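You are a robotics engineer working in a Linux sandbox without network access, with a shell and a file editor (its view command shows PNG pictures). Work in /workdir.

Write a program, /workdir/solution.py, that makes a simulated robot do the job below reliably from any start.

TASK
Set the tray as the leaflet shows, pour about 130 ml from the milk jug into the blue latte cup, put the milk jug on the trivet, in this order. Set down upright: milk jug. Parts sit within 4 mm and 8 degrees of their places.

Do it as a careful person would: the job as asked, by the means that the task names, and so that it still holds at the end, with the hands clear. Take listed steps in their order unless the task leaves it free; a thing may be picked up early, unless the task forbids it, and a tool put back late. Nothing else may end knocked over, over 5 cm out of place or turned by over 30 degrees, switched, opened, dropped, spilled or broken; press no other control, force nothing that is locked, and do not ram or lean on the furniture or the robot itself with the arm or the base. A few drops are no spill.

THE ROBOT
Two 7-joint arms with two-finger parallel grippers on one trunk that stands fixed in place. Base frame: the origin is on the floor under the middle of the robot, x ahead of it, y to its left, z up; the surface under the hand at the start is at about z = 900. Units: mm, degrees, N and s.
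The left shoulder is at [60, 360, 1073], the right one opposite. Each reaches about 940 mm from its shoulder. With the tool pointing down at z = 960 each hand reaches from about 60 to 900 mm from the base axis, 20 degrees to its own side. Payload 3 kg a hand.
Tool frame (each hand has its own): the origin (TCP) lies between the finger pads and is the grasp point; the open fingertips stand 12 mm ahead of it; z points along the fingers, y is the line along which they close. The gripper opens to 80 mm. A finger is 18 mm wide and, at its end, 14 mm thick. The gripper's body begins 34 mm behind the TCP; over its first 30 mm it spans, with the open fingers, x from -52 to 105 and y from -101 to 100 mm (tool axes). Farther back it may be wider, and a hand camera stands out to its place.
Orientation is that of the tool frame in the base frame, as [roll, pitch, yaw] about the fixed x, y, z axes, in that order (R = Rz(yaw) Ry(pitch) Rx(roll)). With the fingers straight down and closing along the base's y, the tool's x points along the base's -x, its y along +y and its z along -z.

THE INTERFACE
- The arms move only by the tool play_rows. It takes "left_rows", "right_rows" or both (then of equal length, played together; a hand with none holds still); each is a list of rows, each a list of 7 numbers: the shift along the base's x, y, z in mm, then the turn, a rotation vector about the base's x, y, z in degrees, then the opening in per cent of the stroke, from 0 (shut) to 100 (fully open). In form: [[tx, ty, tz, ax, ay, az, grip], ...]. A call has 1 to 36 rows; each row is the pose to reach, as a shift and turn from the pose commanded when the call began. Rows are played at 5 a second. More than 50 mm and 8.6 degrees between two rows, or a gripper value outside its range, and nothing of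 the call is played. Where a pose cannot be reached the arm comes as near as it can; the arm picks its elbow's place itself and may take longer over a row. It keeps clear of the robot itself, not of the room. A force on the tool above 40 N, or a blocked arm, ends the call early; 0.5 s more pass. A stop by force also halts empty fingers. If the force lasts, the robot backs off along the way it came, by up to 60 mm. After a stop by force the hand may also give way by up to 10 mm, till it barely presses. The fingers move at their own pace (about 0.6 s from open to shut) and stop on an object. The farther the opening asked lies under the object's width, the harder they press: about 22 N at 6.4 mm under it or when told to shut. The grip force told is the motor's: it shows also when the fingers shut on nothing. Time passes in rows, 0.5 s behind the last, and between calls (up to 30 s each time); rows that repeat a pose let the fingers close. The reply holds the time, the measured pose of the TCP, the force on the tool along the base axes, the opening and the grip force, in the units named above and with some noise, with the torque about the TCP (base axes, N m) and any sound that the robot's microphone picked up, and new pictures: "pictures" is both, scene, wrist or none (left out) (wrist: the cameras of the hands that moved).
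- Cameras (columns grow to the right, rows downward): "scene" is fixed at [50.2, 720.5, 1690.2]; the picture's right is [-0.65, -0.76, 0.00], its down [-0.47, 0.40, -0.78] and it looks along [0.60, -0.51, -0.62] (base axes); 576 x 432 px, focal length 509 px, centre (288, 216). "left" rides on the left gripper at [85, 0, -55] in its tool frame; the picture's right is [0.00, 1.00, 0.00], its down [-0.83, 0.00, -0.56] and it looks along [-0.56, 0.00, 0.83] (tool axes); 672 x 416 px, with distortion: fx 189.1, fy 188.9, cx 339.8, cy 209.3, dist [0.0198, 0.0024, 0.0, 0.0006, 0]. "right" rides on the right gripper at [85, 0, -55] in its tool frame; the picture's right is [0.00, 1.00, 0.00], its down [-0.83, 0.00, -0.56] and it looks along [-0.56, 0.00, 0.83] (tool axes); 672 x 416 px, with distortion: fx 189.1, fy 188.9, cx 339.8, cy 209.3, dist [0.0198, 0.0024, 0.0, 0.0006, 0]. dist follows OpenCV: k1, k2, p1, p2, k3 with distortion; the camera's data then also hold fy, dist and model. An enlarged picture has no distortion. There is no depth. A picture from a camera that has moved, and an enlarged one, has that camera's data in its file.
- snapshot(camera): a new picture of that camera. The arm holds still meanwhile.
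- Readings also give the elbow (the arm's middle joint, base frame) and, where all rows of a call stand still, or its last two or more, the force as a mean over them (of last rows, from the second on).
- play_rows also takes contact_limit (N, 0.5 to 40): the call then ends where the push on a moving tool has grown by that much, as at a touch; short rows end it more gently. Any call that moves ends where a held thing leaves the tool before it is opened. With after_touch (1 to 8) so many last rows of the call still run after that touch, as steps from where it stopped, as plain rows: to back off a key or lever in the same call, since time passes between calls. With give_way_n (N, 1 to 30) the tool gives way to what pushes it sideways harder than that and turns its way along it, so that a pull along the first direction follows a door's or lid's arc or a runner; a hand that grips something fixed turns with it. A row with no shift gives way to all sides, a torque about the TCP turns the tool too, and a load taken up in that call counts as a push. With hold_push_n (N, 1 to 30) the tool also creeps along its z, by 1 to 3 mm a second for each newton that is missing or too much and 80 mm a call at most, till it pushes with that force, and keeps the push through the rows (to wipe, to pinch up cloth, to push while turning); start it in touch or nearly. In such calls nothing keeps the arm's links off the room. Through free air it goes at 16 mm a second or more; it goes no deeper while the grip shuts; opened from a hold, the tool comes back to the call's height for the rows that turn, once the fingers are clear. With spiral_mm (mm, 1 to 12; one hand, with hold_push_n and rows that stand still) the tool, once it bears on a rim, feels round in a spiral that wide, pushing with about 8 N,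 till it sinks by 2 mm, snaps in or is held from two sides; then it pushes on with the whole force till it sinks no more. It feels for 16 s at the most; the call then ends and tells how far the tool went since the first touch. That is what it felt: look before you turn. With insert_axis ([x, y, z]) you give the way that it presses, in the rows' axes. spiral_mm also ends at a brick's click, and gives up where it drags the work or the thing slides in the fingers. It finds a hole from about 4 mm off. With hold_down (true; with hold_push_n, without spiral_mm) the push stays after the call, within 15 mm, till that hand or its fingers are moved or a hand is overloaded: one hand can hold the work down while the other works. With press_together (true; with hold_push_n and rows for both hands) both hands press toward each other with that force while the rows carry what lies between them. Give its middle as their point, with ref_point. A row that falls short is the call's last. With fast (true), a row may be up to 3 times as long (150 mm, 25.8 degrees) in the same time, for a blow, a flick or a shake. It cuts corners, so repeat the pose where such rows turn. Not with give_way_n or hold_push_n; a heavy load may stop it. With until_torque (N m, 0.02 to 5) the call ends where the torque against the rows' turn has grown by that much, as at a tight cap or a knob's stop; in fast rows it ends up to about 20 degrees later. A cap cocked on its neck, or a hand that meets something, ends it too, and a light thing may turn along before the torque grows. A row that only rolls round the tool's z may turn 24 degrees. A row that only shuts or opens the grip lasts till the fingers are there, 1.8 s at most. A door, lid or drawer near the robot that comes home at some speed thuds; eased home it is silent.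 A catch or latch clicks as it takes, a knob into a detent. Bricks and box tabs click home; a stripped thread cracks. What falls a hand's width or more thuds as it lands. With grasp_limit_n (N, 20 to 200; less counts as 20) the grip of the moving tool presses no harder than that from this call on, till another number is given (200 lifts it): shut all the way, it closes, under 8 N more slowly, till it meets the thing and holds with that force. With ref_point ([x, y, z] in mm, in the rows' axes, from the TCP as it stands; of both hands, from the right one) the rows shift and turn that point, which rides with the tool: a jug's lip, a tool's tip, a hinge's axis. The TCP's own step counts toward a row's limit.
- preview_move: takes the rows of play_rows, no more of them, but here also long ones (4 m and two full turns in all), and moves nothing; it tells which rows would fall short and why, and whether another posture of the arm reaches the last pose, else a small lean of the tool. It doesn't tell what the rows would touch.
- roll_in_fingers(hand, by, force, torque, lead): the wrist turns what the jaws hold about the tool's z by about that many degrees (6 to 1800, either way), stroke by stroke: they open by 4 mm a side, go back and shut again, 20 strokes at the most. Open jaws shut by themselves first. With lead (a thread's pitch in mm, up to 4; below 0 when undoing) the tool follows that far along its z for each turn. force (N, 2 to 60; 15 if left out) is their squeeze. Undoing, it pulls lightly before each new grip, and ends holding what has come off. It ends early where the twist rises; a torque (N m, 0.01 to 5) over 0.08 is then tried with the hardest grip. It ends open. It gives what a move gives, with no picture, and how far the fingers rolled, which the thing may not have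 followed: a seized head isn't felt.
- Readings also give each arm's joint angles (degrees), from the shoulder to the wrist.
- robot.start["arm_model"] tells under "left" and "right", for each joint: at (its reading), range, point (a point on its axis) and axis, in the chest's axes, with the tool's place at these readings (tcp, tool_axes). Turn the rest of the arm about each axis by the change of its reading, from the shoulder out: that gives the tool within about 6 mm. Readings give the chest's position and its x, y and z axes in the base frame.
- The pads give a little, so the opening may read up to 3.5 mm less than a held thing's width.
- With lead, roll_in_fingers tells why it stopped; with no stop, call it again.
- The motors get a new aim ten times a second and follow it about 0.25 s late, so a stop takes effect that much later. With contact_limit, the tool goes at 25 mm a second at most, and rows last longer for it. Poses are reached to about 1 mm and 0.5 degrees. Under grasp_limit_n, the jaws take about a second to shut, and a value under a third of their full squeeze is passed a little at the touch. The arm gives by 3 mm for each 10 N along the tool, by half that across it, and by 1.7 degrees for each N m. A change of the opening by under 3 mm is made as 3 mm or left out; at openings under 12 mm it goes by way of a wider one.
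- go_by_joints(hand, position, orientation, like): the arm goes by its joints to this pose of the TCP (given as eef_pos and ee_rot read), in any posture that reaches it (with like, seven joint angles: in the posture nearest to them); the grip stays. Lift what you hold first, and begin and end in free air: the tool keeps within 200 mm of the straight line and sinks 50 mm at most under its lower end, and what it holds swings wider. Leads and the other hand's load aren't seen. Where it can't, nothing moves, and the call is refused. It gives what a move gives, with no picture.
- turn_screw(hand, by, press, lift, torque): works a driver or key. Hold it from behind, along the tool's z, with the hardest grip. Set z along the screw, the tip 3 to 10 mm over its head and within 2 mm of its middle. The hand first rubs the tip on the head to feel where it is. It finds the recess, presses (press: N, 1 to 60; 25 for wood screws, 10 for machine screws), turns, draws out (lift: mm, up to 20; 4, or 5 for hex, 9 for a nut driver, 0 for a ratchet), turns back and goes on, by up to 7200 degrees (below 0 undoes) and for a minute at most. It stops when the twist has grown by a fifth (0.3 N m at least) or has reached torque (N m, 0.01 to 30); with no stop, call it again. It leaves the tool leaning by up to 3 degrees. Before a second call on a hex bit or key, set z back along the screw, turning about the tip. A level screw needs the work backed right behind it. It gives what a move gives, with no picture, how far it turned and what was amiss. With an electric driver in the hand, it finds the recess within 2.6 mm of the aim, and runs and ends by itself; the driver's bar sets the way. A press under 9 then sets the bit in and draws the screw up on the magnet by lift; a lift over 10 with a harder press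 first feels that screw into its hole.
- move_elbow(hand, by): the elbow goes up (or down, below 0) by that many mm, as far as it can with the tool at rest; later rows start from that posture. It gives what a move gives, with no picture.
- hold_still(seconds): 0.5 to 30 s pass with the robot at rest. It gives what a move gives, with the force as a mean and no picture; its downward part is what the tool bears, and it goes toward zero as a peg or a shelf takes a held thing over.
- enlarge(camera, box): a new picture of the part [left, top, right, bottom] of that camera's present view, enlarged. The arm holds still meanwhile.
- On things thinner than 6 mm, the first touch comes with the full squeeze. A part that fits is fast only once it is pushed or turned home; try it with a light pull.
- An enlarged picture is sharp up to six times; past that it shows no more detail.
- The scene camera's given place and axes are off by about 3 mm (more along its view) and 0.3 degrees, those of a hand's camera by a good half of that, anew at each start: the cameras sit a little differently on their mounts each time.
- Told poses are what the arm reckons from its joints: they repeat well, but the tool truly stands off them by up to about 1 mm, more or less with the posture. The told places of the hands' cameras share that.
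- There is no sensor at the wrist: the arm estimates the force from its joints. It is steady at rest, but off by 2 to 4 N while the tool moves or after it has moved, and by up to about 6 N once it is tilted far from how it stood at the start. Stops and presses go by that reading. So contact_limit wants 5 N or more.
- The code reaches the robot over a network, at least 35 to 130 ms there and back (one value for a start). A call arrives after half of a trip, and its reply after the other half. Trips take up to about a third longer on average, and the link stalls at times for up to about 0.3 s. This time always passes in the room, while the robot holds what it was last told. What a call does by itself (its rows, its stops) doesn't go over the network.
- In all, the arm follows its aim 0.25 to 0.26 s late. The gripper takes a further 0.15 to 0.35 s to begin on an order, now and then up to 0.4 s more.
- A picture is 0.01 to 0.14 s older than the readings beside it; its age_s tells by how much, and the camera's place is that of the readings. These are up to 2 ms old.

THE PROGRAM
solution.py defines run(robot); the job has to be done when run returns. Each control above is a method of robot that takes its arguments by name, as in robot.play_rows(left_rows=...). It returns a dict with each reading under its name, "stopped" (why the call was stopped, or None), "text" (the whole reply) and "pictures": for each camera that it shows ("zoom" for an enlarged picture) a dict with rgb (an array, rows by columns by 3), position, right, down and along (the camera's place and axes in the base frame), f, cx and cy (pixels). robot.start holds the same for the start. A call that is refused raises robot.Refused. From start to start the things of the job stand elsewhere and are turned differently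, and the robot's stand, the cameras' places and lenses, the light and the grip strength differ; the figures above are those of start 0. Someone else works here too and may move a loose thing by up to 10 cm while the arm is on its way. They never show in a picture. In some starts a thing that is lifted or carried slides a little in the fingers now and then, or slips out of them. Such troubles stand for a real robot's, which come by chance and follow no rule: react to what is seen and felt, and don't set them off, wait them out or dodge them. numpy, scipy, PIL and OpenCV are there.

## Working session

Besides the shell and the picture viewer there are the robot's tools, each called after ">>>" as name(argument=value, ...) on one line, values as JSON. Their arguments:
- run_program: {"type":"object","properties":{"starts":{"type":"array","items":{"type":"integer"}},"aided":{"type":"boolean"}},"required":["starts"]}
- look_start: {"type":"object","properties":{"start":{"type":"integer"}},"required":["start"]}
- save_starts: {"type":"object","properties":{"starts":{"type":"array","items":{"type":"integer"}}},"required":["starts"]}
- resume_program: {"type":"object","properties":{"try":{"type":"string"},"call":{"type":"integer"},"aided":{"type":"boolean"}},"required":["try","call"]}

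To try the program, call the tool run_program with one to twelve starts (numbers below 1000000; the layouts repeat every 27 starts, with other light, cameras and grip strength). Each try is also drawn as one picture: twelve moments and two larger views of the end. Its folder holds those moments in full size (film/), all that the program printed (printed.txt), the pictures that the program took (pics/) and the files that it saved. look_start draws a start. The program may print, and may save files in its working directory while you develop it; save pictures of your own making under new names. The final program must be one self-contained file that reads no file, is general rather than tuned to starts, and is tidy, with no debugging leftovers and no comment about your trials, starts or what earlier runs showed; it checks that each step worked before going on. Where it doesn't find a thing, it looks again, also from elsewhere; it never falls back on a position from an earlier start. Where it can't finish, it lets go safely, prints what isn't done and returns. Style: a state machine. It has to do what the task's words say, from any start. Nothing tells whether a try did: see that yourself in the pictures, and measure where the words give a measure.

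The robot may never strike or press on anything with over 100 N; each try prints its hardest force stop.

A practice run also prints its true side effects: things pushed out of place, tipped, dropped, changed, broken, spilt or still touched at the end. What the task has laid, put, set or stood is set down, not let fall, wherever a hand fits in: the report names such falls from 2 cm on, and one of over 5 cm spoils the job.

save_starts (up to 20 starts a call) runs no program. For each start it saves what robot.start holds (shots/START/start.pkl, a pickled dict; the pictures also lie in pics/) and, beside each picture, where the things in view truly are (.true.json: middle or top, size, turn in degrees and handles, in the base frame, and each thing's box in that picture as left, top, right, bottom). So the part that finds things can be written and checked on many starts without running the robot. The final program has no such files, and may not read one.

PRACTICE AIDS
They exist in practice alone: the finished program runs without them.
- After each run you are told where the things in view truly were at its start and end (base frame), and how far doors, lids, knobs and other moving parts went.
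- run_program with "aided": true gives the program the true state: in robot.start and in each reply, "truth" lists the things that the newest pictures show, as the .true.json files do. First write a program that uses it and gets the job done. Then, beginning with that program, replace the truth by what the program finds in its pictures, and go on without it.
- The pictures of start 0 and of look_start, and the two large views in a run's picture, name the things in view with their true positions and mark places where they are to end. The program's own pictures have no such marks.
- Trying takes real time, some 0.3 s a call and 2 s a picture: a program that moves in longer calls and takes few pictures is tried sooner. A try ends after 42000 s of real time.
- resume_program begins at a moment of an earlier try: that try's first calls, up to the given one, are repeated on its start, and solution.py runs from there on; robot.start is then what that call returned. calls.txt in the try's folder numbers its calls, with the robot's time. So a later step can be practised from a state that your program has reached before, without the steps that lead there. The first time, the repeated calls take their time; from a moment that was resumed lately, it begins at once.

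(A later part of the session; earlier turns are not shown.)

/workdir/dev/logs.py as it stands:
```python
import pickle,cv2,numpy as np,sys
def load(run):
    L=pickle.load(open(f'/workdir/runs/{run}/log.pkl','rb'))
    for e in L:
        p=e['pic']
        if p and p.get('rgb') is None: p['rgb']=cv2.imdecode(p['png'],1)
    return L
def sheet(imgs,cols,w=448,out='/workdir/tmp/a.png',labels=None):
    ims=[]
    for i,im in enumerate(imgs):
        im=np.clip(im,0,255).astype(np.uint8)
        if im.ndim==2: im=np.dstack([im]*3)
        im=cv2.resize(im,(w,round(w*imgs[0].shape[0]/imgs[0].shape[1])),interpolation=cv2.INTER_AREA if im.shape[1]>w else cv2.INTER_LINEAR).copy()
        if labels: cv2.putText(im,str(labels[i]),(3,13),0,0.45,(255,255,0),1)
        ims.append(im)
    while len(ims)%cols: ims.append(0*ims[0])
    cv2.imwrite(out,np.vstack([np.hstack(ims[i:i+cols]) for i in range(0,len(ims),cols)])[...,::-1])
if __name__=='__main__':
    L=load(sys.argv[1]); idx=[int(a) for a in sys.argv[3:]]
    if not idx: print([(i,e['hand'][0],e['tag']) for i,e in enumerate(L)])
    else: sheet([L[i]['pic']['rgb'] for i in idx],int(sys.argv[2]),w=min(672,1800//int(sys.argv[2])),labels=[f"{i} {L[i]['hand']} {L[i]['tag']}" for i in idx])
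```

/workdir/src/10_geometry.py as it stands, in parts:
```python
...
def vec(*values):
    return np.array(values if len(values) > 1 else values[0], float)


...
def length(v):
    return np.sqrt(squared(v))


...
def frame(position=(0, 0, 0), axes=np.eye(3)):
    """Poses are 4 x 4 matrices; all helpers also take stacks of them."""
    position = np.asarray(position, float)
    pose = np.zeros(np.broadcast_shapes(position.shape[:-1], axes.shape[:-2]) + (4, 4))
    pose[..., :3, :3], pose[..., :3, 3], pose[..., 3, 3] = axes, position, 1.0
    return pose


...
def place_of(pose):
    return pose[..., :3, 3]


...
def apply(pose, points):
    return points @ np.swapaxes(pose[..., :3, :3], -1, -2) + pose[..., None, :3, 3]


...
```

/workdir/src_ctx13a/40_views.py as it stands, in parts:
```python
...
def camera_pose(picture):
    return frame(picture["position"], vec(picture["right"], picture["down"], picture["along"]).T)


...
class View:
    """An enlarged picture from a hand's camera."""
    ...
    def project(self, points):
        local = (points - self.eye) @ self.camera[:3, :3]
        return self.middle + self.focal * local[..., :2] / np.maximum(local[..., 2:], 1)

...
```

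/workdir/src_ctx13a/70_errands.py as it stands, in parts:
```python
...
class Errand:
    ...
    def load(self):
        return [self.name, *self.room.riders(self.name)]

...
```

>>> run_program(starts=[1000,1001,1002,1003,1004,1005,1006,1007,1008,1009])

```text
start 1000: the program ran to its end; ended at 546 s after 383 calls; force stops 0; side effects: none; picture: runs/037_start1000/film.png
truly, at the start (base frame, mm): serving board middle [551.0, 275.0, 908.0], turned -90.0 degrees; latte saucer middle [624.0, -41.0, 920.0], turned -95.0 degrees; blue latte cup middle [726.0, 334.0, 932.0], turned 110.0 degrees; biscuit dish middle [672.0, -238.0, 921.0], turned -81.0 degrees; sugar dish middle [459.0, -162.0, 919.0], turned 9.0 degrees; almond biscuit middle [567.0, -253.0, 920.0], turned -68.0 degrees; sugar lump middle [531.0, -165.0, 918.0], turned -124.0 degrees; latte spoon middle [502.0, -63.0, 923.0], turned -95.0 degrees; milk jug middle [710.0, 180.0, 955.0], turned -104.0 degrees; trivet middle [808.0, 24.0, 904.0], turned -93.0 degrees; dose dial middle [843.0, 331.0, 1176.0], turned to 60.0 degrees (shut 0.0, open 60.0); power button middle [852.0, 374.0, 1192.0], slid to -0.0 (shut 0.0, open 2.0); grind button middle [846.0, 374.0, 1168.0], slid to -0.0 (shut 0.0, open 2.0); program button middle [849.0, 286.0, 1180.0], slid to -0.0 (shut 0.0, open 2.0); one-cup button middle [849.0, 255.0, 1180.0], slid to -0.0 (shut 0.0, open 2.0); two-cup button middle [849.0, 224.0, 1180.0], slid to -0.0 (shut 0.0, open 2.0)
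truly, at the end (base frame, mm): serving board middle [551.0, 275.0, 908.0], turned -90.0 degrees; latte saucer middle [552.0, 354.0, 921.0], turned -36.0 degrees; blue latte cup middle [550.0, 372.0, 951.0], turned 93.0 degrees; biscuit dish middle [584.0, 227.0, 922.0], turned -96.0 degrees; sugar dish middle [587.0, 153.0, 920.0], turned 73.0 degrees; almond biscuit middle [584.0, 227.0, 929.0], turned -67.0 degrees; sugar lump middle [586.0, 153.0, 927.0], turned -92.0 degrees; latte spoon middle [499.0, 196.0, 915.0], turned -90.0 degrees; milk jug middle [798.0, 31.0, 963.0], turned 150.0 degrees; trivet middle [808.0, 24.0, 904.0], turned -93.0 degrees; dose dial middle [843.0, 331.0, 1176.0], turned to 60.0 degrees (shut 0.0, open 60.0); power button middle [852.0, 374.0, 1192.0], slid to -0.0 (shut 0.0, open 2.0); grind button middle [846.0, 374.0, 1168.0], slid to -0.0 (shut 0.0, open 2.0); program button middle [849.0, 286.0, 1180.0], slid to -0.0 (shut 0.0, open 2.0); one-cup button middle [849.0, 255.0, 1180.0], slid to -0.0 (shut 0.0, open 2.0); two-cup button middle [849.0, 224.0, 1180.0], slid to -0.0 (shut 0.0, open 2.0)
truly, parts that move: dose dial turns from 0 (shut) to 60 (open) degrees: 60 at the start, 60 to 60 on the way, 60 at the end; power button slides from 0 (shut) to 2 (open) mm: -0 at the start, -0 to -0 on the way, -0 at the end; grind button slides from 0 (shut) to 2 (open) mm: -0 at the start, -0 to -0 on the way, -0 at the end; program button slides from 0 (shut) to 2 (open) mm: -0 at the start, -0 to -0 on the way, -0 at the end; one-cup button slides from 0 (shut) to 2 (open) mm: -0 at the start, -0 to -0 on the way, -0 at the end; two-cup button slides from 0 (shut) to 2 (open) mm: -0 at the start, -0 to -0 on the way, -0 at the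 end; steam wand turns from 0 (shut) to 45 (open) degrees: -0 at the start, -0 to -0 on the way, -0 at the end; top coffee cabinet drawer slides from 0 (shut) to 475 (open) mm: 0 at the start, 0 to 0 on the way, 0 at the end
Done, with 133 ml of milk.

start 1001: the program ran to its end; ended at 552 s after 399 calls; force stops 0; side effects: none; picture: runs/037_start1001/film.png
truly, at the start (base frame, mm): serving board middle [445.0, 214.0, 908.0], turned -92.0 degrees; latte saucer middle [534.0, -75.0, 920.0], turned -93.0 degrees; blue latte cup middle [626.0, 284.0, 932.0], turned 110.0 degrees; biscuit dish middle [599.0, -217.0, 921.0], turned 119.0 degrees; sugar dish middle [476.0, -200.0, 919.0], turned -93.0 degrees; almond biscuit middle [462.0, -306.0, 917.0], turned 21.0 degrees; sugar lump middle [347.0, -308.0, 908.0], turned -138.0 degrees; latte spoon middle [412.0, -100.0, 923.0], turned -93.0 degrees; milk jug middle [615.0, 136.0, 955.0], turned -118.0 degrees; trivet middle [719.0, -27.0, 904.0], turned -84.0 degrees; dose dial middle [743.0, 281.0, 1176.0], turned to 60.0 degrees (shut 0.0, open 60.0); power button middle [752.0, 324.0, 1192.0], slid to -0.0 (shut 0.0, open 2.0); program button middle [749.0, 236.0, 1180.0], slid to -0.0 (shut 0.0, open 2.0); grind button middle [746.0, 324.0, 1168.0], slid to -0.0 (shut 0.0, open 2.0); one-cup button middle [749.0, 205.0, 1180.0], slid to -0.0 (shut 0.0, open 2.0); two-cup button middle [749.0, 174.0, 1180.0], slid to -0.0 (shut 0.0, open 2.0)
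truly, at the end (base frame, mm): serving board middle [445.0, 214.0, 908.0], turned -92.0 degrees; latte saucer middle [449.0, 292.0, 921.0], turned -43.0 degrees; blue latte cup middle [449.0, 310.0, 951.0], turned 87.0 degrees; biscuit dish middle [477.0, 165.0, 922.0], turned 166.0 degrees; sugar dish middle [473.0, 91.0, 920.0], turned -73.0 degrees; almond biscuit middle [477.0, 165.0, 929.0], turned 107.0 degrees; sugar lump middle [472.0, 91.0, 927.0], turned -49.0 degrees; latte spoon middle [390.0, 136.0, 915.0], turned -92.0 degrees; milk jug middle [709.0, -24.0, 963.0], turned 168.0 degrees; trivet middle [719.0, -27.0, 904.0], turned -84.0 degrees; dose dial middle [743.0, 281.0, 1176.0], turned to 60.0 degrees (shut 0.0, open 60.0); power button middle [752.0, 324.0, 1192.0], slid to -0.0 (shut 0.0, open 2.0); program button middle [749.0, 236.0, 1180.0], slid to -0.0 (shut 0.0, open 2.0); grind button middle [746.0, 324.0, 1168.0], slid to -0.0 (shut 0.0, open 2.0); one-cup button middle [749.0, 205.0, 1180.0], slid to -0.0 (shut 0.0, open 2.0); two-cup button middle [749.0, 174.0, 1180.0], slid to -0.0 (shut 0.0, open 2.0)
truly, parts that move: dose dial turns from 0 (shut) to 60 (open) degrees: 60 at the start, 60 to 60 on the way, 60 at the end; power button slides from 0 (shut) to 2 (open) mm: -0 at the start, -0 to -0 on the way, -0 at the end; program button slides from 0 (shut) to 2 (open) mm: -0 at the start, -0 to -0 on the way, -0 at the end; grind button slides from 0 (shut) to 2 (open) mm: -0 at the start, -0 to -0 on the way, -0 at the end; one-cup button slides from 0 (shut) to 2 (open) mm: -0 at the start, -0 to -0 on the way, -0 at the end; two-cup button slides from 0 (shut) to 2 (open) mm: -0 at the start, -0 to -0 on the way, -0 at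 the end; steam wand turns from 0 (shut) to 45 (open) degrees: -0 at the start, -0 to -0 on the way, -0 at the end; top coffee cabinet drawer slides from 0 (shut) to 475 (open) mm: 0 at the start, 0 to 0 on the way, 0 at the end
Done, with 129 ml of milk.

start 1002: the program ran to its end; ended at 593 s after 386 calls; force stops 0; side effects: none; picture: runs/037_start1002/film.png
truly, at the start (base frame, mm): serving board middle [485.0, 226.0, 908.0], turned -92.0 degrees; latte saucer middle [560.0, -66.0, 920.0], turned -90.0 degrees; blue latte cup middle [666.0, 290.0, 932.0], turned 104.0 degrees; biscuit dish middle [596.0, -300.0, 918.0], turned -113.0 degrees; sugar dish middle [652.0, -205.0, 915.0], turned -84.0 degrees; almond biscuit middle [466.0, -304.0, 915.0], turned -118.0 degrees; sugar lump middle [461.0, -206.0, 918.0], turned 119.0 degrees; latte spoon middle [440.0, -97.0, 923.0], turned -90.0 degrees; milk jug middle [666.0, 127.0, 955.0], turned -113.0 degrees; trivet middle [747.0, -74.0, 904.0], turned -46.0 degrees; dose dial middle [793.0, 281.0, 1176.0], turned to 60.0 degrees (shut 0.0, open 60.0); program button middle [799.0, 236.0, 1180.0], slid to -0.0 (shut 0.0, open 2.0); grind button middle [796.0, 324.0, 1168.0], slid to -0.0 (shut 0.0, open 2.0); power button middle [802.0, 324.0, 1192.0], slid to -0.0 (shut 0.0, open 2.0); one-cup button middle [799.0, 205.0, 1180.0], slid to -0.0 (shut 0.0, open 2.0); two-cup button middle [799.0, 174.0, 1180.0], slid to -0.0 (shut 0.0, open 2.0)
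truly, at the end (base frame, mm): serving board middle [486.0, 226.0, 908.0], turned -91.0 degrees; latte saucer middle [489.0, 304.0, 921.0], turned -30.0 degrees; blue latte cup middle [490.0, 321.0, 951.0], turned 89.0 degrees; biscuit dish middle [519.0, 178.0, 922.0], turned -33.0 degrees; sugar dish middle [517.0, 103.0, 920.0], turned -12.0 degrees; almond biscuit middle [520.0, 177.0, 929.0], turned -51.0 degrees; sugar lump middle [517.0, 103.0, 927.0], turned 180.0 degrees; latte spoon middle [433.0, 148.0, 915.0], turned -93.0 degrees; milk jug middle [720.0, -28.0, 963.0], turned 149.0 degrees; trivet middle [729.0, -33.0, 904.0], turned -46.0 degrees; dose dial middle [793.0, 281.0, 1176.0], turned to 60.0 degrees (shut 0.0, open 60.0); program button middle [799.0, 236.0, 1180.0], slid to -0.0 (shut 0.0, open 2.0); grind button middle [796.0, 324.0, 1168.0], slid to -0.0 (shut 0.0, open 2.0); power button middle [802.0, 324.0, 1192.0], slid to -0.0 (shut 0.0, open 2.0); one-cup button middle [799.0, 205.0, 1180.0], slid to -0.0 (shut 0.0, open 2.0); two-cup button middle [799.0, 174.0, 1180.0], slid to -0.0 (shut 0.0, open 2.0)
truly, parts that move: dose dial turns from 0 (shut) to 60 (open) degrees: 60 at the start, 60 to 60 on the way, 60 at the end; program button slides from 0 (shut) to 2 (open) mm: -0 at the start, -0 to -0 on the way, -0 at the end; grind button slides from 0 (shut) to 2 (open) mm: -0 at the start, -0 to -0 on the way, -0 at the end; power button slides from 0 (shut) to 2 (open) mm: -0 at the start, -0 to -0 on the way, -0 at the end; one-cup button slides from 0 (shut) to 2 (open) mm: -0 at the start, -0 to -0 on the way, -0 at the end; two-cup button slides from 0 (shut) to 2 (open) mm: -0 at the start, -0 to -0 on the way, -0 at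 the end; steam wand turns from 0 (shut) to 45 (open) degrees: -0 at the start, -0 to -0 on the way, -0 at the end; steam dial turns from 0 (shut) to 60 (open) degrees: 0 at the start, 0 to 0 on the way, 0 at the end
Done, with 129 ml of milk.

start 1003: the program ran to its end; ended at 688 s after 473 calls; force stops 0; side effects: none; picture: runs/037_start1003/film.png
truly, at the start (base frame, mm): serving board middle [545.0, 176.0, 908.0], turned -89.0 degrees; latte saucer middle [648.0, -140.0, 920.0], turned -159.0 degrees; blue latte cup middle [725.0, 233.0, 932.0], turned 106.0 degrees; biscuit dish middle [656.0, -269.0, 921.0], turned -85.0 degrees; sugar dish middle [569.0, -327.0, 919.0], turned 155.0 degrees; almond biscuit middle [681.0, -346.0, 920.0], turned -93.0 degrees; sugar lump middle [514.0, -99.0, 918.0], turned 118.0 degrees; latte spoon middle [494.0, -185.0, 923.0], turned -85.0 degrees; milk jug middle [715.0, 87.0, 955.0], turned -118.0 degrees; trivet middle [856.0, -96.0, 904.0], turned 101.0 degrees; dose dial middle [843.0, 231.0, 1176.0], turned to 60.0 degrees (shut 0.0, open 60.0); power button middle [852.0, 274.0, 1192.0], slid to -0.0 (shut 0.0, open 2.0); grind button middle [846.0, 274.0, 1168.0], slid to -0.0 (shut 0.0, open 2.0); program button middle [849.0, 186.0, 1180.0], slid to -0.0 (shut 0.0, open 2.0); one-cup button middle [849.0, 155.0, 1180.0], slid to -0.0 (shut 0.0, open 2.0); two-cup button middle [849.0, 124.0, 1180.0], slid to -0.0 (shut 0.0, open 2.0)
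truly, at the end (base frame, mm): serving board middle [545.0, 176.0, 908.0], turned -89.0 degrees; latte saucer middle [544.0, 253.0, 921.0], turned -125.0 degrees; blue latte cup middle [546.0, 271.0, 951.0], turned 90.0 degrees; biscuit dish middle [579.0, 130.0, 922.0], turned -56.0 degrees; sugar dish middle [581.0, 55.0, 920.0], turned -178.0 degrees; almond biscuit middle [578.0, 130.0, 929.0], turned -51.0 degrees; sugar lump middle [582.0, 55.0, 927.0], turned 91.0 degrees; latte spoon middle [494.0, 95.0, 915.0], turned -89.0 degrees; milk jug middle [855.0, -48.0, 963.0], turned 151.0 degrees; trivet middle [864.0, -53.0, 904.0], turned 101.0 degrees; dose dial middle [843.0, 231.0, 1176.0], turned to 60.0 degrees (shut 0.0, open 60.0); power button middle [852.0, 274.0, 1192.0], slid to -0.0 (shut 0.0, open 2.0); grind button middle [846.0, 274.0, 1168.0], slid to -0.0 (shut 0.0, open 2.0); program button middle [849.0, 186.0, 1180.0], slid to -0.0 (shut 0.0, open 2.0); one-cup button middle [849.0, 155.0, 1180.0], slid to -0.0 (shut 0.0, open 2.0); two-cup button middle [849.0, 124.0, 1180.0], slid to -0.0 (shut 0.0, open 2.0)
truly, parts that move: dose dial turns from 0 (shut) to 60 (open) degrees: 60 at the start, 60 to 60 on the way, 60 at the end; power button slides from 0 (shut) to 2 (open) mm: -0 at the start, -0 to -0 on the way, -0 at the end; grind button slides from 0 (shut) to 2 (open) mm: -0 at the start, -0 to -0 on the way, -0 at the end; program button slides from 0 (shut) to 2 (open) mm: -0 at the start, -0 to -0 on the way, -0 at the end; one-cup button slides from 0 (shut) to 2 (open) mm: -0 at the start, -0 to -0 on the way, -0 at the end; two-cup button slides from 0 (shut) to 2 (open) mm: -0 at the start, -0 to -0 on the way, -0 at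 the end; steam wand turns from 0 (shut) to 45 (open) degrees: -0 at the start, -0 to -0 on the way, -0 at the end; steam dial turns from 0 (shut) to 60 (open) degrees: 0 at the start, 0 to 0 on the way, 0 at the end
latte saucer: the latte saucer doesn't sit right
sugar lump: the sugar lump doesn't sit right
Done, with 127 ml of milk.

start 1004: the program ran to its end; ended at 602 s after 407 calls; force stops 0; side effects: none; picture: runs/037_start1004/film.png
truly, at the start (base frame, mm): serving board middle [600.0, 262.0, 908.0], turned -90.0 degrees; latte saucer middle [696.0, -21.0, 920.0], turned 124.0 degrees; blue latte cup middle [776.0, 334.0, 932.0], turned 110.0 degrees; biscuit dish middle [740.0, -196.0, 921.0], turned 175.0 degrees; sugar dish middle [584.0, -263.0, 915.0], turned 31.0 degrees; almond biscuit middle [645.0, -186.0, 920.0], turned 52.0 degrees; sugar lump middle [522.0, 8.0, 918.0], turned 94.0 degrees; latte spoon middle [556.0, -58.0, 923.0], turned -90.0 degrees; milk jug middle [765.0, 186.0, 955.0], turned -118.0 degrees; trivet middle [908.0, 8.0, 904.0], turned -73.0 degrees; crockery board middle [639.0, -98.0, 909.0], turned -90.0 degrees
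truly, at the end (base frame, mm): serving board middle [601.0, 262.0, 908.0], turned -90.0 degrees; latte saucer middle [601.0, 338.0, 921.0], turned 169.0 degrees; blue latte cup middle [600.0, 358.0, 951.0], turned 91.0 degrees; biscuit dish middle [635.0, 214.0, 922.0], turned -78.0 degrees; sugar dish middle [635.0, 140.0, 920.0], turned 158.0 degrees; almond biscuit middle [635.0, 214.0, 929.0], turned 153.0 degrees; sugar lump middle [634.0, 139.0, 927.0], turned 90.0 degrees; latte spoon middle [549.0, 185.0, 915.0], turned -91.0 degrees; milk jug middle [899.0, 13.0, 963.0], turned 150.0 degrees; trivet middle [908.0, 8.0, 904.0], turned -73.0 degrees; crockery board middle [639.0, -98.0, 909.0], turned -90.0 degrees; dose dial middle [893.0, 331.0, 1176.0], turned to 60.0 degrees (shut 0.0, open 60.0)
truly, parts that move: grind button slides from 0 (shut) to 2 (open) mm: -0 at the start, -0 to -0 on the way, -0 at the end; steam wand turns from 0 (shut) to 45 (open) degrees: -0 at the start, -0 to -0 on the way, -0 at the end; grind size dial turns from 0 (shut) to 60 (open) degrees: -60 at the start, -60 to -60 on the way, -60 at the end; program button slides from 0 (shut) to 2 (open) mm: -0 at the start, -0 to -0 on the way, -0 at the end; one-cup button slides from 0 (shut) to 2 (open) mm: -0 at the start, -0 to -0 on the way, -0 at the end; two-cup button slides from 0 (shut) to 2 (open) mm: -0 at the start, -0 to -0 on the way, -0 at the end; top coffee cabinet drawer slides from 0 (shut) to 475 (open) mm: 0 at the start, 0 to 0 on the way, 0 at the end; steam wand joint turns from 0 (shut) to 50 (open) degrees: -0 at the start, -0 to -0 on the way, -0 at the end
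milk jug: only 121 ml are in the cup
milk jug: the left arm has no way out
Done, with 129 ml of milk.

start 1005: the program ran to its end; ended at 553 s after 387 calls; force stops 0; side effects: none; picture: runs/037_start1005/film.png
truly, at the start (base frame, mm): serving board middle [605.0, 110.0, 908.0], turned -90.0 degrees; latte saucer middle [712.0, -182.0, 920.0], turned 95.0 degrees; blue latte cup middle [776.0, 184.0, 932.0], turned 110.0 degrees; biscuit dish middle [521.0, -103.0, 921.0], turned -1.0 degrees; sugar dish middle [525.0, -414.0, 915.0], turned -150.0 degrees; almond biscuit middle [624.0, -300.0, 920.0], turned 46.0 degrees; sugar lump middle [753.0, -368.0, 918.0], turned 178.0 degrees; latte spoon middle [558.0, -206.0, 923.0], turned -87.0 degrees; milk jug middle [765.0, 36.0, 955.0], turned -118.0 degrees; trivet middle [893.0, -134.0, 904.0], turned -91.0 degrees; dose dial middle [893.0, 181.0, 1176.0], turned to 60.0 degrees (shut 0.0, open 60.0); power button middle [902.0, 224.0, 1192.0], slid to -0.0 (shut 0.0, open 2.0); grind button middle [896.0, 224.0, 1168.0], slid to -0.0 (shut 0.0, open 2.0); program button middle [899.0, 136.0, 1180.0], slid to -0.0 (shut 0.0, open 2.0); one-cup button middle [899.0, 105.0, 1180.0], slid to -0.0 (shut 0.0, open 2.0); crockery board middle [642.0, -243.0, 909.0], turned -87.0 degrees
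truly, at the end (base frame, mm): serving board middle [605.0, 110.0, 908.0], turned -90.0 degrees; latte saucer middle [605.0, 188.0, 921.0], turned 89.0 degrees; blue latte cup middle [605.0, 205.0, 951.0], turned 90.0 degrees; biscuit dish middle [639.0, 62.0, 922.0], turned 33.0 degrees; sugar dish middle [638.0, -12.0, 920.0], turned -65.0 degrees; almond biscuit middle [638.0, 61.0, 929.0], turned 106.0 degrees; sugar lump middle [638.0, -12.0, 927.0], turned -180.0 degrees; latte spoon middle [553.0, 31.0, 915.0], turned -90.0 degrees; milk jug middle [882.0, -127.0, 963.0], turned 150.0 degrees; trivet middle [893.0, -134.0, 904.0], turned -91.0 degrees; dose dial middle [893.0, 181.0, 1176.0], turned to 60.0 degrees (shut 0.0, open 60.0); power button middle [902.0, 224.0, 1192.0], slid to -0.0 (shut 0.0, open 2.0); grind button middle [896.0, 224.0, 1168.0], slid to -0.0 (shut 0.0, open 2.0); program button middle [899.0, 136.0, 1180.0], slid to -0.0 (shut 0.0, open 2.0); one-cup button middle [899.0, 105.0, 1180.0], slid to -0.0 (shut 0.0, open 2.0); crockery board middle [642.0, -243.0, 909.0], turned -87.0 degrees
truly, parts that move: dose dial turns from 0 (shut) to 60 (open) degrees: 60 at the start, 60 to 60 on the way, 60 at the end; power button slides from 0 (shut) to 2 (open) mm: -0 at the start, -0 to -0 on the way, -0 at the end; grind button slides from 0 (shut) to 2 (open) mm: -0 at the start, -0 to -0 on the way, -0 at the end; program button slides from 0 (shut) to 2 (open) mm: -0 at the start, -0 to -0 on the way, -0 at the end; one-cup button slides from 0 (shut) to 2 (open) mm: -0 at the start, -0 to -0 on the way, -0 at the end; two-cup button slides from 0 (shut) to 2 (open) mm: -0 at the start, -0 to -0 on the way, -0 at the end; steam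 wand turns from 0 (shut) to 45 (open) degrees: -0 at the start, -0 to -0 on the way, -0 at the end; steam dial turns from 0 (shut) to 60 (open) degrees: 0 at the start, 0 to 0 on the way, 0 at the end
Done, with 132 ml of milk.

start 1006: the program ran to its end; ended at 618 s after 429 calls; force stops 0; side effects: none; picture: runs/037_start1006/film.png
truly, at the start (base frame, mm): serving board middle [593.0, 64.0, 908.0], turned -89.0 degrees; latte saucer middle [668.0, -223.0, 920.0], turned -90.0 degrees; blue latte cup middle [776.0, 134.0, 932.0], turned 110.0 degrees; biscuit dish middle [512.0, -449.0, 921.0], turned 175.0 degrees; sugar dish middle [540.0, -151.0, 919.0], turned -105.0 degrees; almond biscuit middle [500.0, -334.0, 915.0], turned 14.0 degrees; sugar lump middle [622.0, -409.0, 918.0], turned 149.0 degrees; latte spoon middle [548.0, -255.0, 923.0], turned -90.0 degrees; milk jug middle [765.0, -14.0, 955.0], turned -118.0 degrees; trivet middle [847.0, -198.0, 904.0], turned 39.0 degrees; grind button middle [896.0, 174.0, 1168.0], slid to -0.0 (shut 0.0, open 2.0); program button middle [899.0, 86.0, 1180.0], slid to -0.0 (shut 0.0, open 2.0)
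truly, at the end (base frame, mm): serving board middle [593.0, 64.0, 908.0], turned -89.0 degrees; latte saucer middle [592.0, 143.0, 921.0], turned -87.0 degrees; blue latte cup middle [592.0, 161.0, 951.0], turned 91.0 degrees; biscuit dish middle [628.0, 18.0, 922.0], turned -167.0 degrees; sugar dish middle [629.0, -57.0, 920.0], turned -74.0 degrees; almond biscuit middle [629.0, 17.0, 929.0], turned 179.0 degrees; sugar lump middle [630.0, -57.0, 927.0], turned 177.0 degrees; latte spoon middle [542.0, -17.0, 915.0], turned -91.0 degrees; milk jug middle [825.0, -154.0, 963.0], turned 151.0 degrees; trivet middle [835.0, -161.0, 904.0], turned 45.0 degrees; dose dial middle [893.0, 131.0, 1176.0], turned to 60.0 degrees (shut 0.0, open 60.0); grind button middle [896.0, 174.0, 1168.0], slid to -0.0 (shut 0.0, open 2.0); power button middle [902.0, 174.0, 1192.0], slid to -0.0 (shut 0.0, open 2.0); program button middle [899.0, 86.0, 1180.0], slid to -0.0 (shut 0.0, open 2.0)
truly, parts that move: grind button slides from 0 (shut) to 2 (open) mm: -0 at the start, -0 to -0 on the way, -0 at the end; program button slides from 0 (shut) to 2 (open) mm: -0 at the start, -0 to -0 on the way, -0 at the end; two-cup button slides from 0 (shut) to 2 (open) mm: -0 at the start, -0 to -0 on the way, -0 at the end; one-cup button slides from 0 (shut) to 2 (open) mm: -0 at the start, -0 to -0 on the way, -0 at the end; steam wand turns from 0 (shut) to 45 (open) degrees: -0 at the start, -0 to -0 on the way, -0 at the end; steam dial turns from 0 (shut) to 60 (open) degrees: 0 at the start, 0 to 0 on the way, 0 at the end; top coffee cabinet drawer slides from 0 (shut) to 475 (open) mm: 0 at the start, 0 to 0 on the way, 0 at the end; dose dial turns from 0 (shut) to 60 (open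) degrees: 60 at the start, 60 to 60 on the way, 60 at the end
latte saucer: the saucer sags in the fingers
sugar lump: the sugar lump is not where it was
Done, with 134 ml of milk.

start 1007: the program ran to its end; ended at 547 s after 394 calls; force stops 0; side effects: none; picture: runs/037_start1007/film.png
truly, at the start (base frame, mm): serving board middle [605.0, 210.0, 908.0], turned -90.0 degrees; latte saucer middle [706.0, -70.0, 920.0], turned -63.0 degrees; blue latte cup middle [776.0, 284.0, 932.0], turned 110.0 degrees; biscuit dish middle [706.0, -237.0, 921.0], turned 171.0 degrees; sugar dish middle [623.0, -209.0, 919.0], turned -86.0 degrees; almond biscuit middle [630.0, -283.0, 920.0], turned -116.0 degrees; sugar lump middle [752.0, -312.0, 912.0], turned -31.0 degrees; latte spoon middle [546.0, -117.0, 923.0], turned -86.0 degrees; milk jug middle [765.0, 137.0, 955.0], turned -118.0 degrees; trivet middle [882.0, -22.0, 904.0], turned -92.0 degrees; dose dial middle [893.0, 281.0, 1176.0], turned to 60.0 degrees (shut 0.0, open 60.0); program button middle [899.0, 236.0, 1180.0], slid to -0.0 (shut 0.0, open 2.0); one-cup button middle [899.0, 205.0, 1180.0], slid to -0.0 (shut 0.0, open 2.0); power button middle [902.0, 324.0, 1192.0], slid to -0.0 (shut 0.0, open 2.0); grind button middle [896.0, 324.0, 1168.0], slid to -0.0 (shut 0.0, open 2.0); two-cup button middle [899.0, 174.0, 1180.0], slid to -0.0 (shut 0.0, open 2.0)
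truly, at the end (base frame, mm): serving board middle [605.0, 210.0, 908.0], turned -90.0 degrees; latte saucer middle [605.0, 289.0, 921.0], turned -70.0 degrees; blue latte cup middle [606.0, 306.0, 951.0], turned 91.0 degrees; biscuit dish middle [639.0, 162.0, 922.0], turned 174.0 degrees; sugar dish middle [640.0, 88.0, 920.0], turned -31.0 degrees; almond biscuit middle [640.0, 161.0, 929.0], turned -39.0 degrees; sugar lump middle [639.0, 88.0, 927.0], turned 0.0 degrees; latte spoon middle [553.0, 128.0, 915.0], turned -90.0 degrees; milk jug middle [873.0, -18.0, 963.0], turned 151.0 degrees; trivet middle [882.0, -22.0, 904.0], turned -92.0 degrees; dose dial middle [893.0, 281.0, 1176.0], turned to 60.0 degrees (shut 0.0, open 60.0); program button middle [899.0, 236.0, 1180.0], slid to -0.0 (shut 0.0, open 2.0); one-cup button middle [899.0, 205.0, 1180.0], slid to -0.0 (shut 0.0, open 2.0); power button middle [902.0, 324.0, 1192.0], slid to -0.0 (shut 0.0, open 2.0); grind button middle [896.0, 324.0, 1168.0], slid to -0.0 (shut 0.0, open 2.0); two-cup button middle [899.0, 174.0, 1180.0], slid to -0.0 (shut 0.0, open 2.0)
truly, parts that move: dose dial turns from 0 (shut) to 60 (open) degrees: 60 at the start, 60 to 60 on the way, 60 at the end; program button slides from 0 (shut) to 2 (open) mm: -0 at the start, -0 to -0 on the way, -0 at the end; one-cup button slides from 0 (shut) to 2 (open) mm: -0 at the start, -0 to -0 on the way, -0 at the end; power button slides from 0 (shut) to 2 (open) mm: -0 at the start, -0 to -0 on the way, -0 at the end; grind button slides from 0 (shut) to 2 (open) mm: -0 at the start, -0 to -0 on the way, -0 at the end; two-cup button slides from 0 (shut) to 2 (open) mm: -0 at the start, -0 to -0 on the way, -0 at the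 end; steam wand turns from 0 (shut) to 45 (open) degrees: -0 at the start, -0 to -0 on the way, -0 at the end; steam dial turns from 0 (shut) to 60 (open) degrees: 0 at the start, 0 to 0 on the way, 0 at the end
Done, with 136 ml of milk.

start 1008: the program ran to its end; ended at 703 s after 479 calls; force stops 0; side effects: none; picture: runs/037_start1008/film.png
truly, at the start (base frame, mm): serving board middle [539.0, 61.0, 908.0], turned -87.0 degrees; latte saucer middle [630.0, -227.0, 920.0], turned -94.0 degrees; blue latte cup middle [726.0, 134.0, 932.0], turned 110.0 degrees; biscuit dish middle [686.0, -439.0, 921.0], turned 29.0 degrees; sugar dish middle [588.0, -343.0, 919.0], turned 166.0 degrees; almond biscuit middle [595.0, -421.0, 920.0], turned -40.0 degrees; sugar lump middle [673.0, -367.0, 918.0], turned -110.0 degrees; latte spoon middle [508.0, -250.0, 923.0], turned -94.0 degrees; milk jug middle [715.0, -13.0, 955.0], turned -118.0 degrees; trivet middle [836.0, -227.0, 904.0], turned -105.0 degrees; power button middle [852.0, 174.0, 1192.0], slid to -0.0 (shut 0.0, open 2.0); dose dial middle [843.0, 131.0, 1176.0], turned to 60.0 degrees (shut 0.0, open 60.0); grind button middle [846.0, 174.0, 1168.0], slid to -0.0 (shut 0.0, open 2.0); program button middle [849.0, 86.0, 1180.0], slid to -0.0 (shut 0.0, open 2.0); one-cup button middle [849.0, 55.0, 1180.0], slid to -0.0 (shut 0.0, open 2.0); two-cup button middle [849.0, 24.0, 1180.0], slid to -0.0 (shut 0.0, open 2.0)
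truly, at the end (base frame, mm): serving board middle [539.0, 61.0, 908.0], turned -87.0 degrees; latte saucer middle [535.0, 139.0, 921.0], turned -109.0 degrees; blue latte cup middle [535.0, 155.0, 951.0], turned 92.0 degrees; biscuit dish middle [574.0, 14.0, 922.0], turned 91.0 degrees; sugar dish middle [578.0, -60.0, 920.0], turned -148.0 degrees; almond biscuit middle [575.0, 13.0, 929.0], turned 25.0 degrees; sugar lump middle [578.0, -60.0, 927.0], turned -87.0 degrees; latte spoon middle [490.0, -21.0, 915.0], turned -87.0 degrees; milk jug middle [841.0, -181.0, 963.0], turned 153.0 degrees; trivet middle [849.0, -185.0, 904.0], turned -105.0 degrees; dose dial middle [843.0, 131.0, 1176.0], turned to 60.0 degrees (shut 0.0, open 60.0); power button middle [852.0, 174.0, 1192.0], slid to -0.0 (shut 0.0, open 2.0); grind button middle [846.0, 174.0, 1168.0], slid to -0.0 (shut 0.0, open 2.0); program button middle [849.0, 86.0, 1180.0], slid to -0.0 (shut 0.0, open 2.0); one-cup button middle [849.0, 55.0, 1180.0], slid to -0.0 (shut 0.0, open 2.0); two-cup button middle [849.0, 24.0, 1180.0], slid to -0.0 (shut 0.0, open 2.0)
truly, parts that move: power button slides from 0 (shut) to 2 (open) mm: -0 at the start, -0 to -0 on the way, -0 at the end; dose dial turns from 0 (shut) to 60 (open) degrees: 60 at the start, 60 to 60 on the way, 60 at the end; grind button slides from 0 (shut) to 2 (open) mm: -0 at the start, -0 to -0 on the way, -0 at the end; program button slides from 0 (shut) to 2 (open) mm: -0 at the start, -0 to -0 on the way, -0 at the end; one-cup button slides from 0 (shut) to 2 (open) mm: -0 at the start, -0 to -0 on the way, -0 at the end; two-cup button slides from 0 (shut) to 2 (open) mm: -0 at the start, -0 to -0 on the way, -0 at the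 end; steam wand turns from 0 (shut) to 45 (open) degrees: -0 at the start, -0 to -0 on the way, -0 at the end; top coffee cabinet drawer slides from 0 (shut) to 475 (open) mm: 0 at the start, 0 to 0 on the way, 0 at the end
sugar lump: the sugar lump is not where it was
latte spoon: the right arm was stopped: stopped in row 3 (right hand): the held thing left the tool; the commanded pose is now the measured one
latte spoon: the latte spoon doesn't sit right
latte spoon: there is no way to take the latte spoon
Done, with 133 ml of milk.

start 1009: the program ran to its end; ended at 696 s after 474 calls; force stops 0; side effects: none; picture: runs/037_start1009/film.png
truly, at the start (base frame, mm): serving board middle [594.0, 177.0, 908.0], turned -89.0 degrees; latte saucer middle [649.0, -128.0, 920.0], turned -91.0 degrees; blue latte cup middle [776.0, 234.0, 932.0], turned 110.0 degrees; biscuit dish middle [738.0, -270.0, 918.0], turned -131.0 degrees; sugar dish middle [537.0, -361.0, 916.0], turned 170.0 degrees; almond biscuit middle [639.0, -250.0, 920.0], turned 165.0 degrees; sugar lump middle [545.0, -249.0, 918.0], turned 81.0 degrees; latte spoon middle [528.0, -157.0, 923.0], turned -91.0 degrees; milk jug middle [765.0, 87.0, 955.0], turned -118.0 degrees; trivet middle [855.0, -115.0, 904.0], turned 169.0 degrees; crockery board middle [610.0, -199.0, 909.0], turned -91.0 degrees
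truly, at the end (base frame, mm): serving board middle [594.0, 177.0, 908.0], turned -89.0 degrees; latte saucer middle [594.0, 255.0, 921.0], turned -62.0 degrees; blue latte cup middle [594.0, 272.0, 951.0], turned 91.0 degrees; biscuit dish middle [629.0, 130.0, 922.0], turned -108.0 degrees; sugar dish middle [629.0, 56.0, 920.0], turned -144.0 degrees; almond biscuit middle [630.0, 130.0, 929.0], turned -137.0 degrees; sugar lump middle [631.0, 56.0, 927.0], turned -179.0 degrees; latte spoon middle [541.0, 97.0, 915.0], turned -92.0 degrees; milk jug middle [834.0, -61.0, 963.0], turned 151.0 degrees; trivet middle [844.0, -67.0, 904.0], turned 171.0 degrees; crockery board middle [610.0, -199.0, 909.0], turned -91.0 degrees
truly, parts that move: power button slides from 0 (shut) to 2 (open) mm: -0 at the start, -0 to -0 on the way, -0 at the end; grind button slides from 0 (shut) to 2 (open) mm: -0 at the start, -0 to -0 on the way, -0 at the end; dose dial turns from 0 (shut) to 60 (open) degrees: 60 at the start, 60 to 60 on the way, 60 at the end; program button slides from 0 (shut) to 2 (open) mm: -0 at the start, -0 to -0 on the way, -0 at the end; one-cup button slides from 0 (shut) to 2 (open) mm: -0 at the start, -0 to -0 on the way, -0 at the end; two-cup button slides from 0 (shut) to 2 (open) mm: -0 at the start, -0 to -0 on the way, -0 at the end; steam wand turns from 0 (shut) to 45 (open) degrees: -0 at the start, -0 to -0 on the way, -0 at the end; steam dial turns from 0 (shut) to 60 (open) degrees: 0 at the start, 0 to 0 on the way, 0 at the end
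latte saucer: the left arm was stopped: stopped in row 4 (left hand): the held thing left the tool; the commanded pose is now the measured one
latte saucer: the latte saucer is not where it was
latte saucer: the saucer has shifted in the fingers
biscuit dish: the right arm was stopped: stopped in row 7 (right hand): the held thing left the tool; the commanded pose is now the measured one
sugar lump: the sugar lump is not in the fingers
Done, with 129 ml of milk.
```

```bash
cd /workdir && ls runs/037_start1001/pics | tail -12; ls runs/037_start1001; cat dev/retrack.py; cat dev/b2.py
```

```text
425_zoom.json
425_zoom.png
426_zoom.json
426_zoom.png
429_zoom.json
429_zoom.png
430_zoom.json
430_zoom.png
431_zoom.json
431_zoom.png
432_zoom.json
432_zoom.png
calls.txt
film
film.png
pics
printed.txt
solution.py
# retrack.py RUN thing [true|belief|off]: replays track() on the logged close-ups
from b2 import *
import types
def groups(L,short):
    G=[]
    for i,e in enumerate(L):
        if e['tag']=='track '+short or (short=='cup' and e['tag']=='pour'):
            if G and G[-1][-1]==i-1 and L[i-1]['call']==e['call']-1 and L[i-1]['hand']!=e['hand'] and len(G[-1])<2: G[-1].append(i)
            else: G.append([i])
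    return G
def retrack(L,g,n,belief):
    e=L[g[0]]; room=Room([types.SimpleNamespace(held=h,pose=np.eye(4),in_hand=e['beliefs'].get(h)) for h in e['held']]); room.poses=dict(e['beliefs']); room.poses[n]=belief
    if room.holder(n): room.holder(n).in_hand=belief
    global best_fit
    S=[]; bf=best_fit
    def best_fit(*a,**k): r=bf(*a,**k); S.append('%.2f %.2f'%r[1:]); return r
    try: r=Scout(room).track(n,None,[view_of(L[i]) for i in g])
    finally: best_fit=bf
    return r,room.pose(n),S
def truth_at(L,i):
    T={}
    for f in L[:i+1]: T.update(things(f))
    return T
def err(n,P,t): return f"err {at(P,OFFX.get(n,0),0,SIZE_Z[n]/2)-vec(t['centre'])} tilt {tilt_of(P):.1f}/{t['tilt']:.0f} yaw {wrapped(yaw_of(P)-t['yaw'],90 if n==SUGAR else 360):.1f}"
if __name__=='__main__':
    L=load(sys.argv[1]); n=NAME[sys.argv[2]]; mode=sys.argv[3]; np.set_printoptions(precision=1)
    for g in groups(L,sys.argv[2])[:int(sys.argv[4]) if len(sys.argv)>4 else 99]:
        t=truth_at(L,g[-1])[n]; B=L[g[0]]['beliefs'][n]
        if mode=='yaw': B=B@rz(t['yaw']-yaw_of(B))
        r,P,S=retrack(L,g,n,B); print(g,''.join(L[i]['hand'][0] for i in g),r,S,err(n,P,t))
# offline access to src/*.py and the y0 logs
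import glob,sys,pickle,json,os
sys.path.insert(0,'/workdir/dev')
for f in sorted(glob.glob('/workdir/src/*.py')): exec(compile(open(f).read(),f,'exec'))
from logs import load,sheet
np.set_printoptions(precision=2,suppress=True,linewidth=200)
SIZE_Z={TRAY:16,TRIVET:8,SAUCER:21,BISCUIT_DISH:22,SUGAR_DISH:19,BISCUIT:19,SUGAR:16,SPOON:8,CUP:65,JUG:110}
OFFX={CUP:17.5,JUG:11.3}
NAME={'tray':TRAY,'trivet':TRIVET,'saucer':SAUCER,'green':BISCUIT_DISH,'blue':SUGAR_DISH,'biscuit':BISCUIT,'lump':SUGAR,'spoon':SPOON,'cup':CUP,'jug':JUG}
def things(e):
    tr=e.get('truth') or []
    return {t['name']:t for t in (tr['things'] if isinstance(tr,dict) else tr)}
def true_pose(t): return frame(t['centre'])@rz(t['yaw'])@shift(-OFFX.get(t['name'],0),0,-SIZE_Z[t['name']]/2)
def tool_of(e):
    s,h=e['state'],e['hand']
    return frame(s[h+'_eef_pos'],Rotation.from_euler('xyz',s[h+'_ee_rot'],degrees=True).as_matrix())
import types
_START=pickle.load(open('/workdir/shots/0/start.pkl','rb'))
def other_blinds(e):
    link=types.SimpleNamespace(readings={**_START,**e['state']})
    return Arm(link,'left' if e['hand']=='right' else 'right').blinds()
def view_of(e):
    v=View(e['pic'],tool_of(e),e['state'][e['hand']+'_opening'],e['offset'],e['white'],other_blinds(e)); v.raw=e['pic']['rgb']; return v
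def blinds_of(e,name):
    return [s.placed(P) for n,P in e['beliefs'].items() if n not in(name,PLACES.get(name,(None,))[0]) for s in SHAPES[n]]
def overlay(v,look,poses,size=440,solids=(),margin=1.15,around=None,gamma=0.65):
    poses=np.reshape(poses,(-1,4,4))
    u=v.project(look.seen_from(poses[:1],v.eye)[0][0] if around is None else around); lo,hi=u.min(0),u.max(0); c=(lo+hi)/2; k=size/max((hi-lo).max()*margin,20)
    M=np.array([[k,0,size/2-k*c[0]],[0,k,size/2-k*c[1]]]); im=cv2.warpAffine((255*(v.raw/255)**gamma).astype(np.uint8),M,(size,size),flags=cv2.INTER_CUBIC)
    for P,col in zip(poses,((255,0,0),(0,255,0),(255,255,0))):
        p,a,w=look.seen_from(P[None],v.eye); ok=(w[0]>0.05)&v.shows(p[0],solids); u=v.project(p[0])
        for q in u[ok]: cv2.circle(im,tuple(((M[:,:2]@q+M[:,2])*16).astype(int)),20,col,-1,cv2.LINE_AA,4)
    return im
```

View /workdir/runs/037_start1001/film.png

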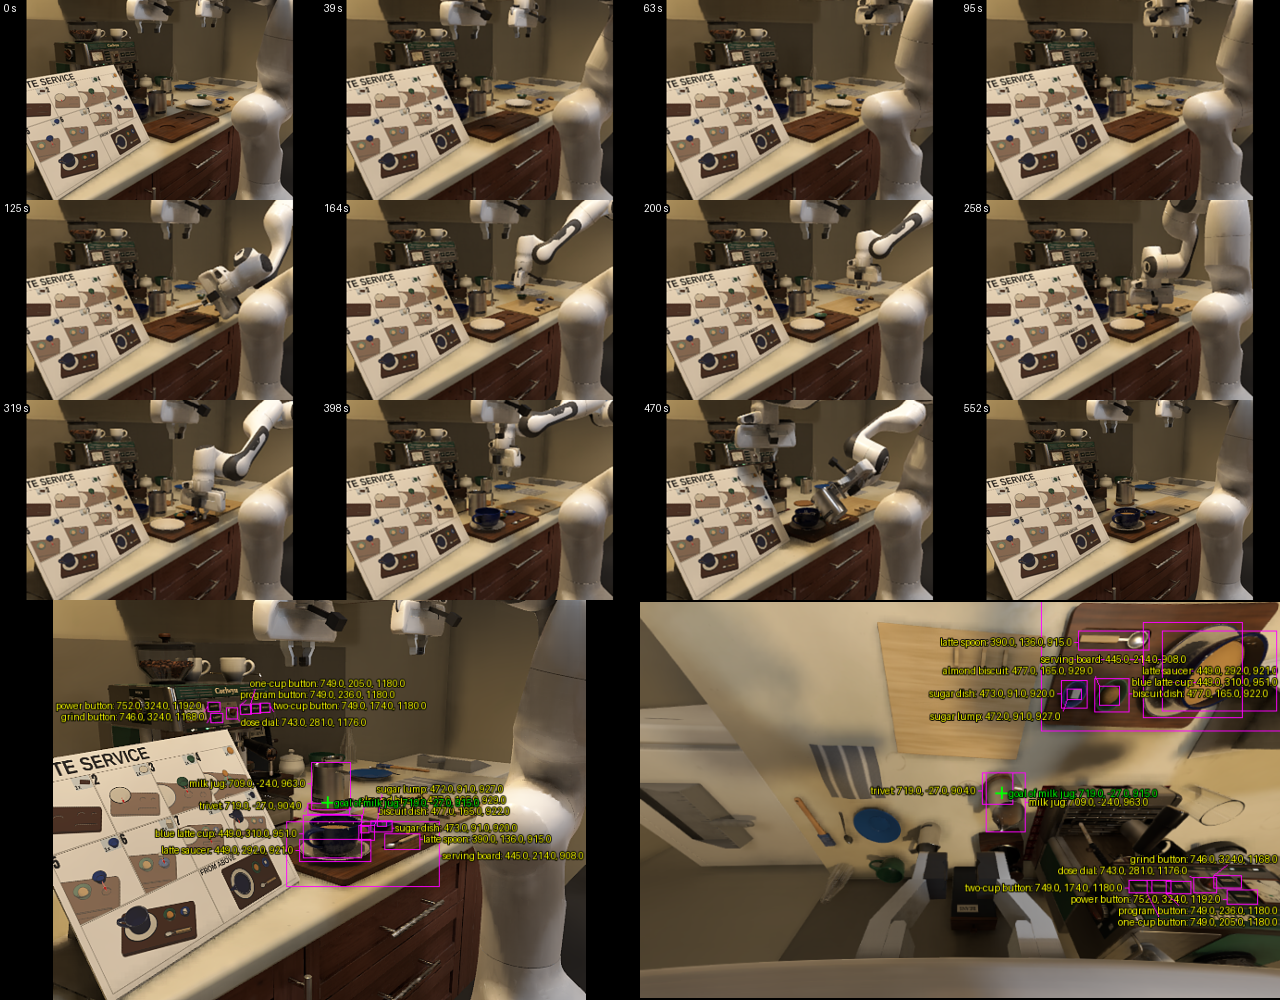

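```bash
cd /workdir && cat runs/037_start1001/pics/426_zoom.json; cat > dev/vf.py <<'P'
# vf.py RUN : checks plain runs from their own last pictures. END holds the true end poses (tray x,y,yaw; lump x,y; cup x,y,yaw)
import sys,re; sys.path.insert(0,'/workdir/dev')
from b2 import *
def pics(run):
    out=[]
    for f in sorted(glob.glob(f'/workdir/runs/{run}/pics/*_zoom.json')):
        j=json.load(open(f)); j['file']=f.replace('.json','.png'); out.append(j)
    return out
def view(j):
    j=dict(j); j['rgb']=cv2.imread(j['file'])[...,::-1]
    v=View(j,frame((0,0,5000)),80,np.zeros(3),np.full(3,np.percentile(j['rgb'],97))); v.raw=j['rgb']; return v
def framed(j,p):
    C=camera_pose(j); l=(p-place_of(C))@C[:3,:3]; u=vec(j['cx'],j['cy'])+j['f']*l[:2]/l[2]
    return length(u-(336,208))/ (j['f']/l[2]) if l[2]>0 else 1e9, j['f']/l[2]
def rect(v,T,half,n=300):
    a,b=np.meshgrid(np.linspace(-half,half,n),np.linspace(half,-half,n)); P=apply(T,np.stack([a,b,0*a],-1).reshape(-1,3)); u=v.project(P).reshape(n,n,2).astype(np.float32)
    im=cv2.remap(np.ascontiguousarray(v.raw),u,None,cv2.INTER_CUBIC); return (255*(im/max(im.max(),1))**0.7).astype(np.uint8)
P
cat > tmp/c1.py <<'P'
import sys; sys.path.insert(0,'/workdir/dev')
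from vf import *
J=pics('037_start1001')
for j in J[-24:]: print(j['file'][-12:], cv2.imread(j['file']).shape, np.round(framed(j,vec(472,91,927)),1), j['cx'],j['cy'])
P
python3 tmp/c1.py
```

```text
{"position": [294.0, -3.8, 1329.9], "right": [0.0033, 1.0, 0.0035], "down": [0.8241, -0.0047, 0.5665], "along": [0.5665, 0.0009, -0.8241], "f": 1147.4, "cx": -579.2, "cy": 453.1, "age_s": 0.028}398_zoom.png (416, 672, 3) [239.8   3.1] -12.7 417.8
399_zoom.png (416, 672, 3) [277.1   2.8] -43.9 284.4
406_zoom.png (416, 672, 3) [240.    3.1] -12.7 417.8
407_zoom.png (416, 672, 3) [268.3   3. ] -51.3 317.9
410_zoom.png (416, 672, 3) [107.    1.6] 652.3 409.7
411_zoom.png (416, 672, 3) [160.4   1.5] -40.7 406.5
412_zoom.png (416, 672, 3) [198.1   2.5] 580.9 473.2
413_zoom.png (416, 672, 3) [215.9   2.4] -403.6 476.8
414_zoom.png (416, 672, 3) [74.1  2.6] 920.8 405.5
415_zoom.png (416, 672, 3) [72.1  2.6] -95.5 411.7
416_zoom.png (416, 672, 3) [74.3  2.6] 921.4 399.7
418_zoom.png (416, 672, 3) [74.5  2.6] -101.4 405.6
419_zoom.png (416, 672, 3) [0.9 2.6] 1104.6 411.7
420_zoom.png (416, 672, 3) [2.6 2.6] 95.1 423.3
421_zoom.png (416, 672, 3) [0.9 2.6] 1104.6 411.7
422_zoom.png (416, 672, 3) [1.4 2.6] 92.4 417.7
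423_zoom.png (416, 672, 3) [90.9  2.6] 1061.3 649.6
424_zoom.png (416, 672, 3) [105.6   2.6] -66.1 657.2
425_zoom.png (416, 672, 3) [205.1   2.6] 572.0 435.6
426_zoom.png (416, 672, 3) [251.6   2.7] -579.2 453.1
429_zoom.png (416, 672, 3) [240.7   3.1] -18.4 411.7
430_zoom.png (416, 672, 3) [299.4   4.3] -190.4 543.0
431_zoom.png (416, 672, 3) [270.7   3. ] -54.7 307.8
432_zoom.png (416, 672, 3) [295.7   3. ] -102.7 396.2
```

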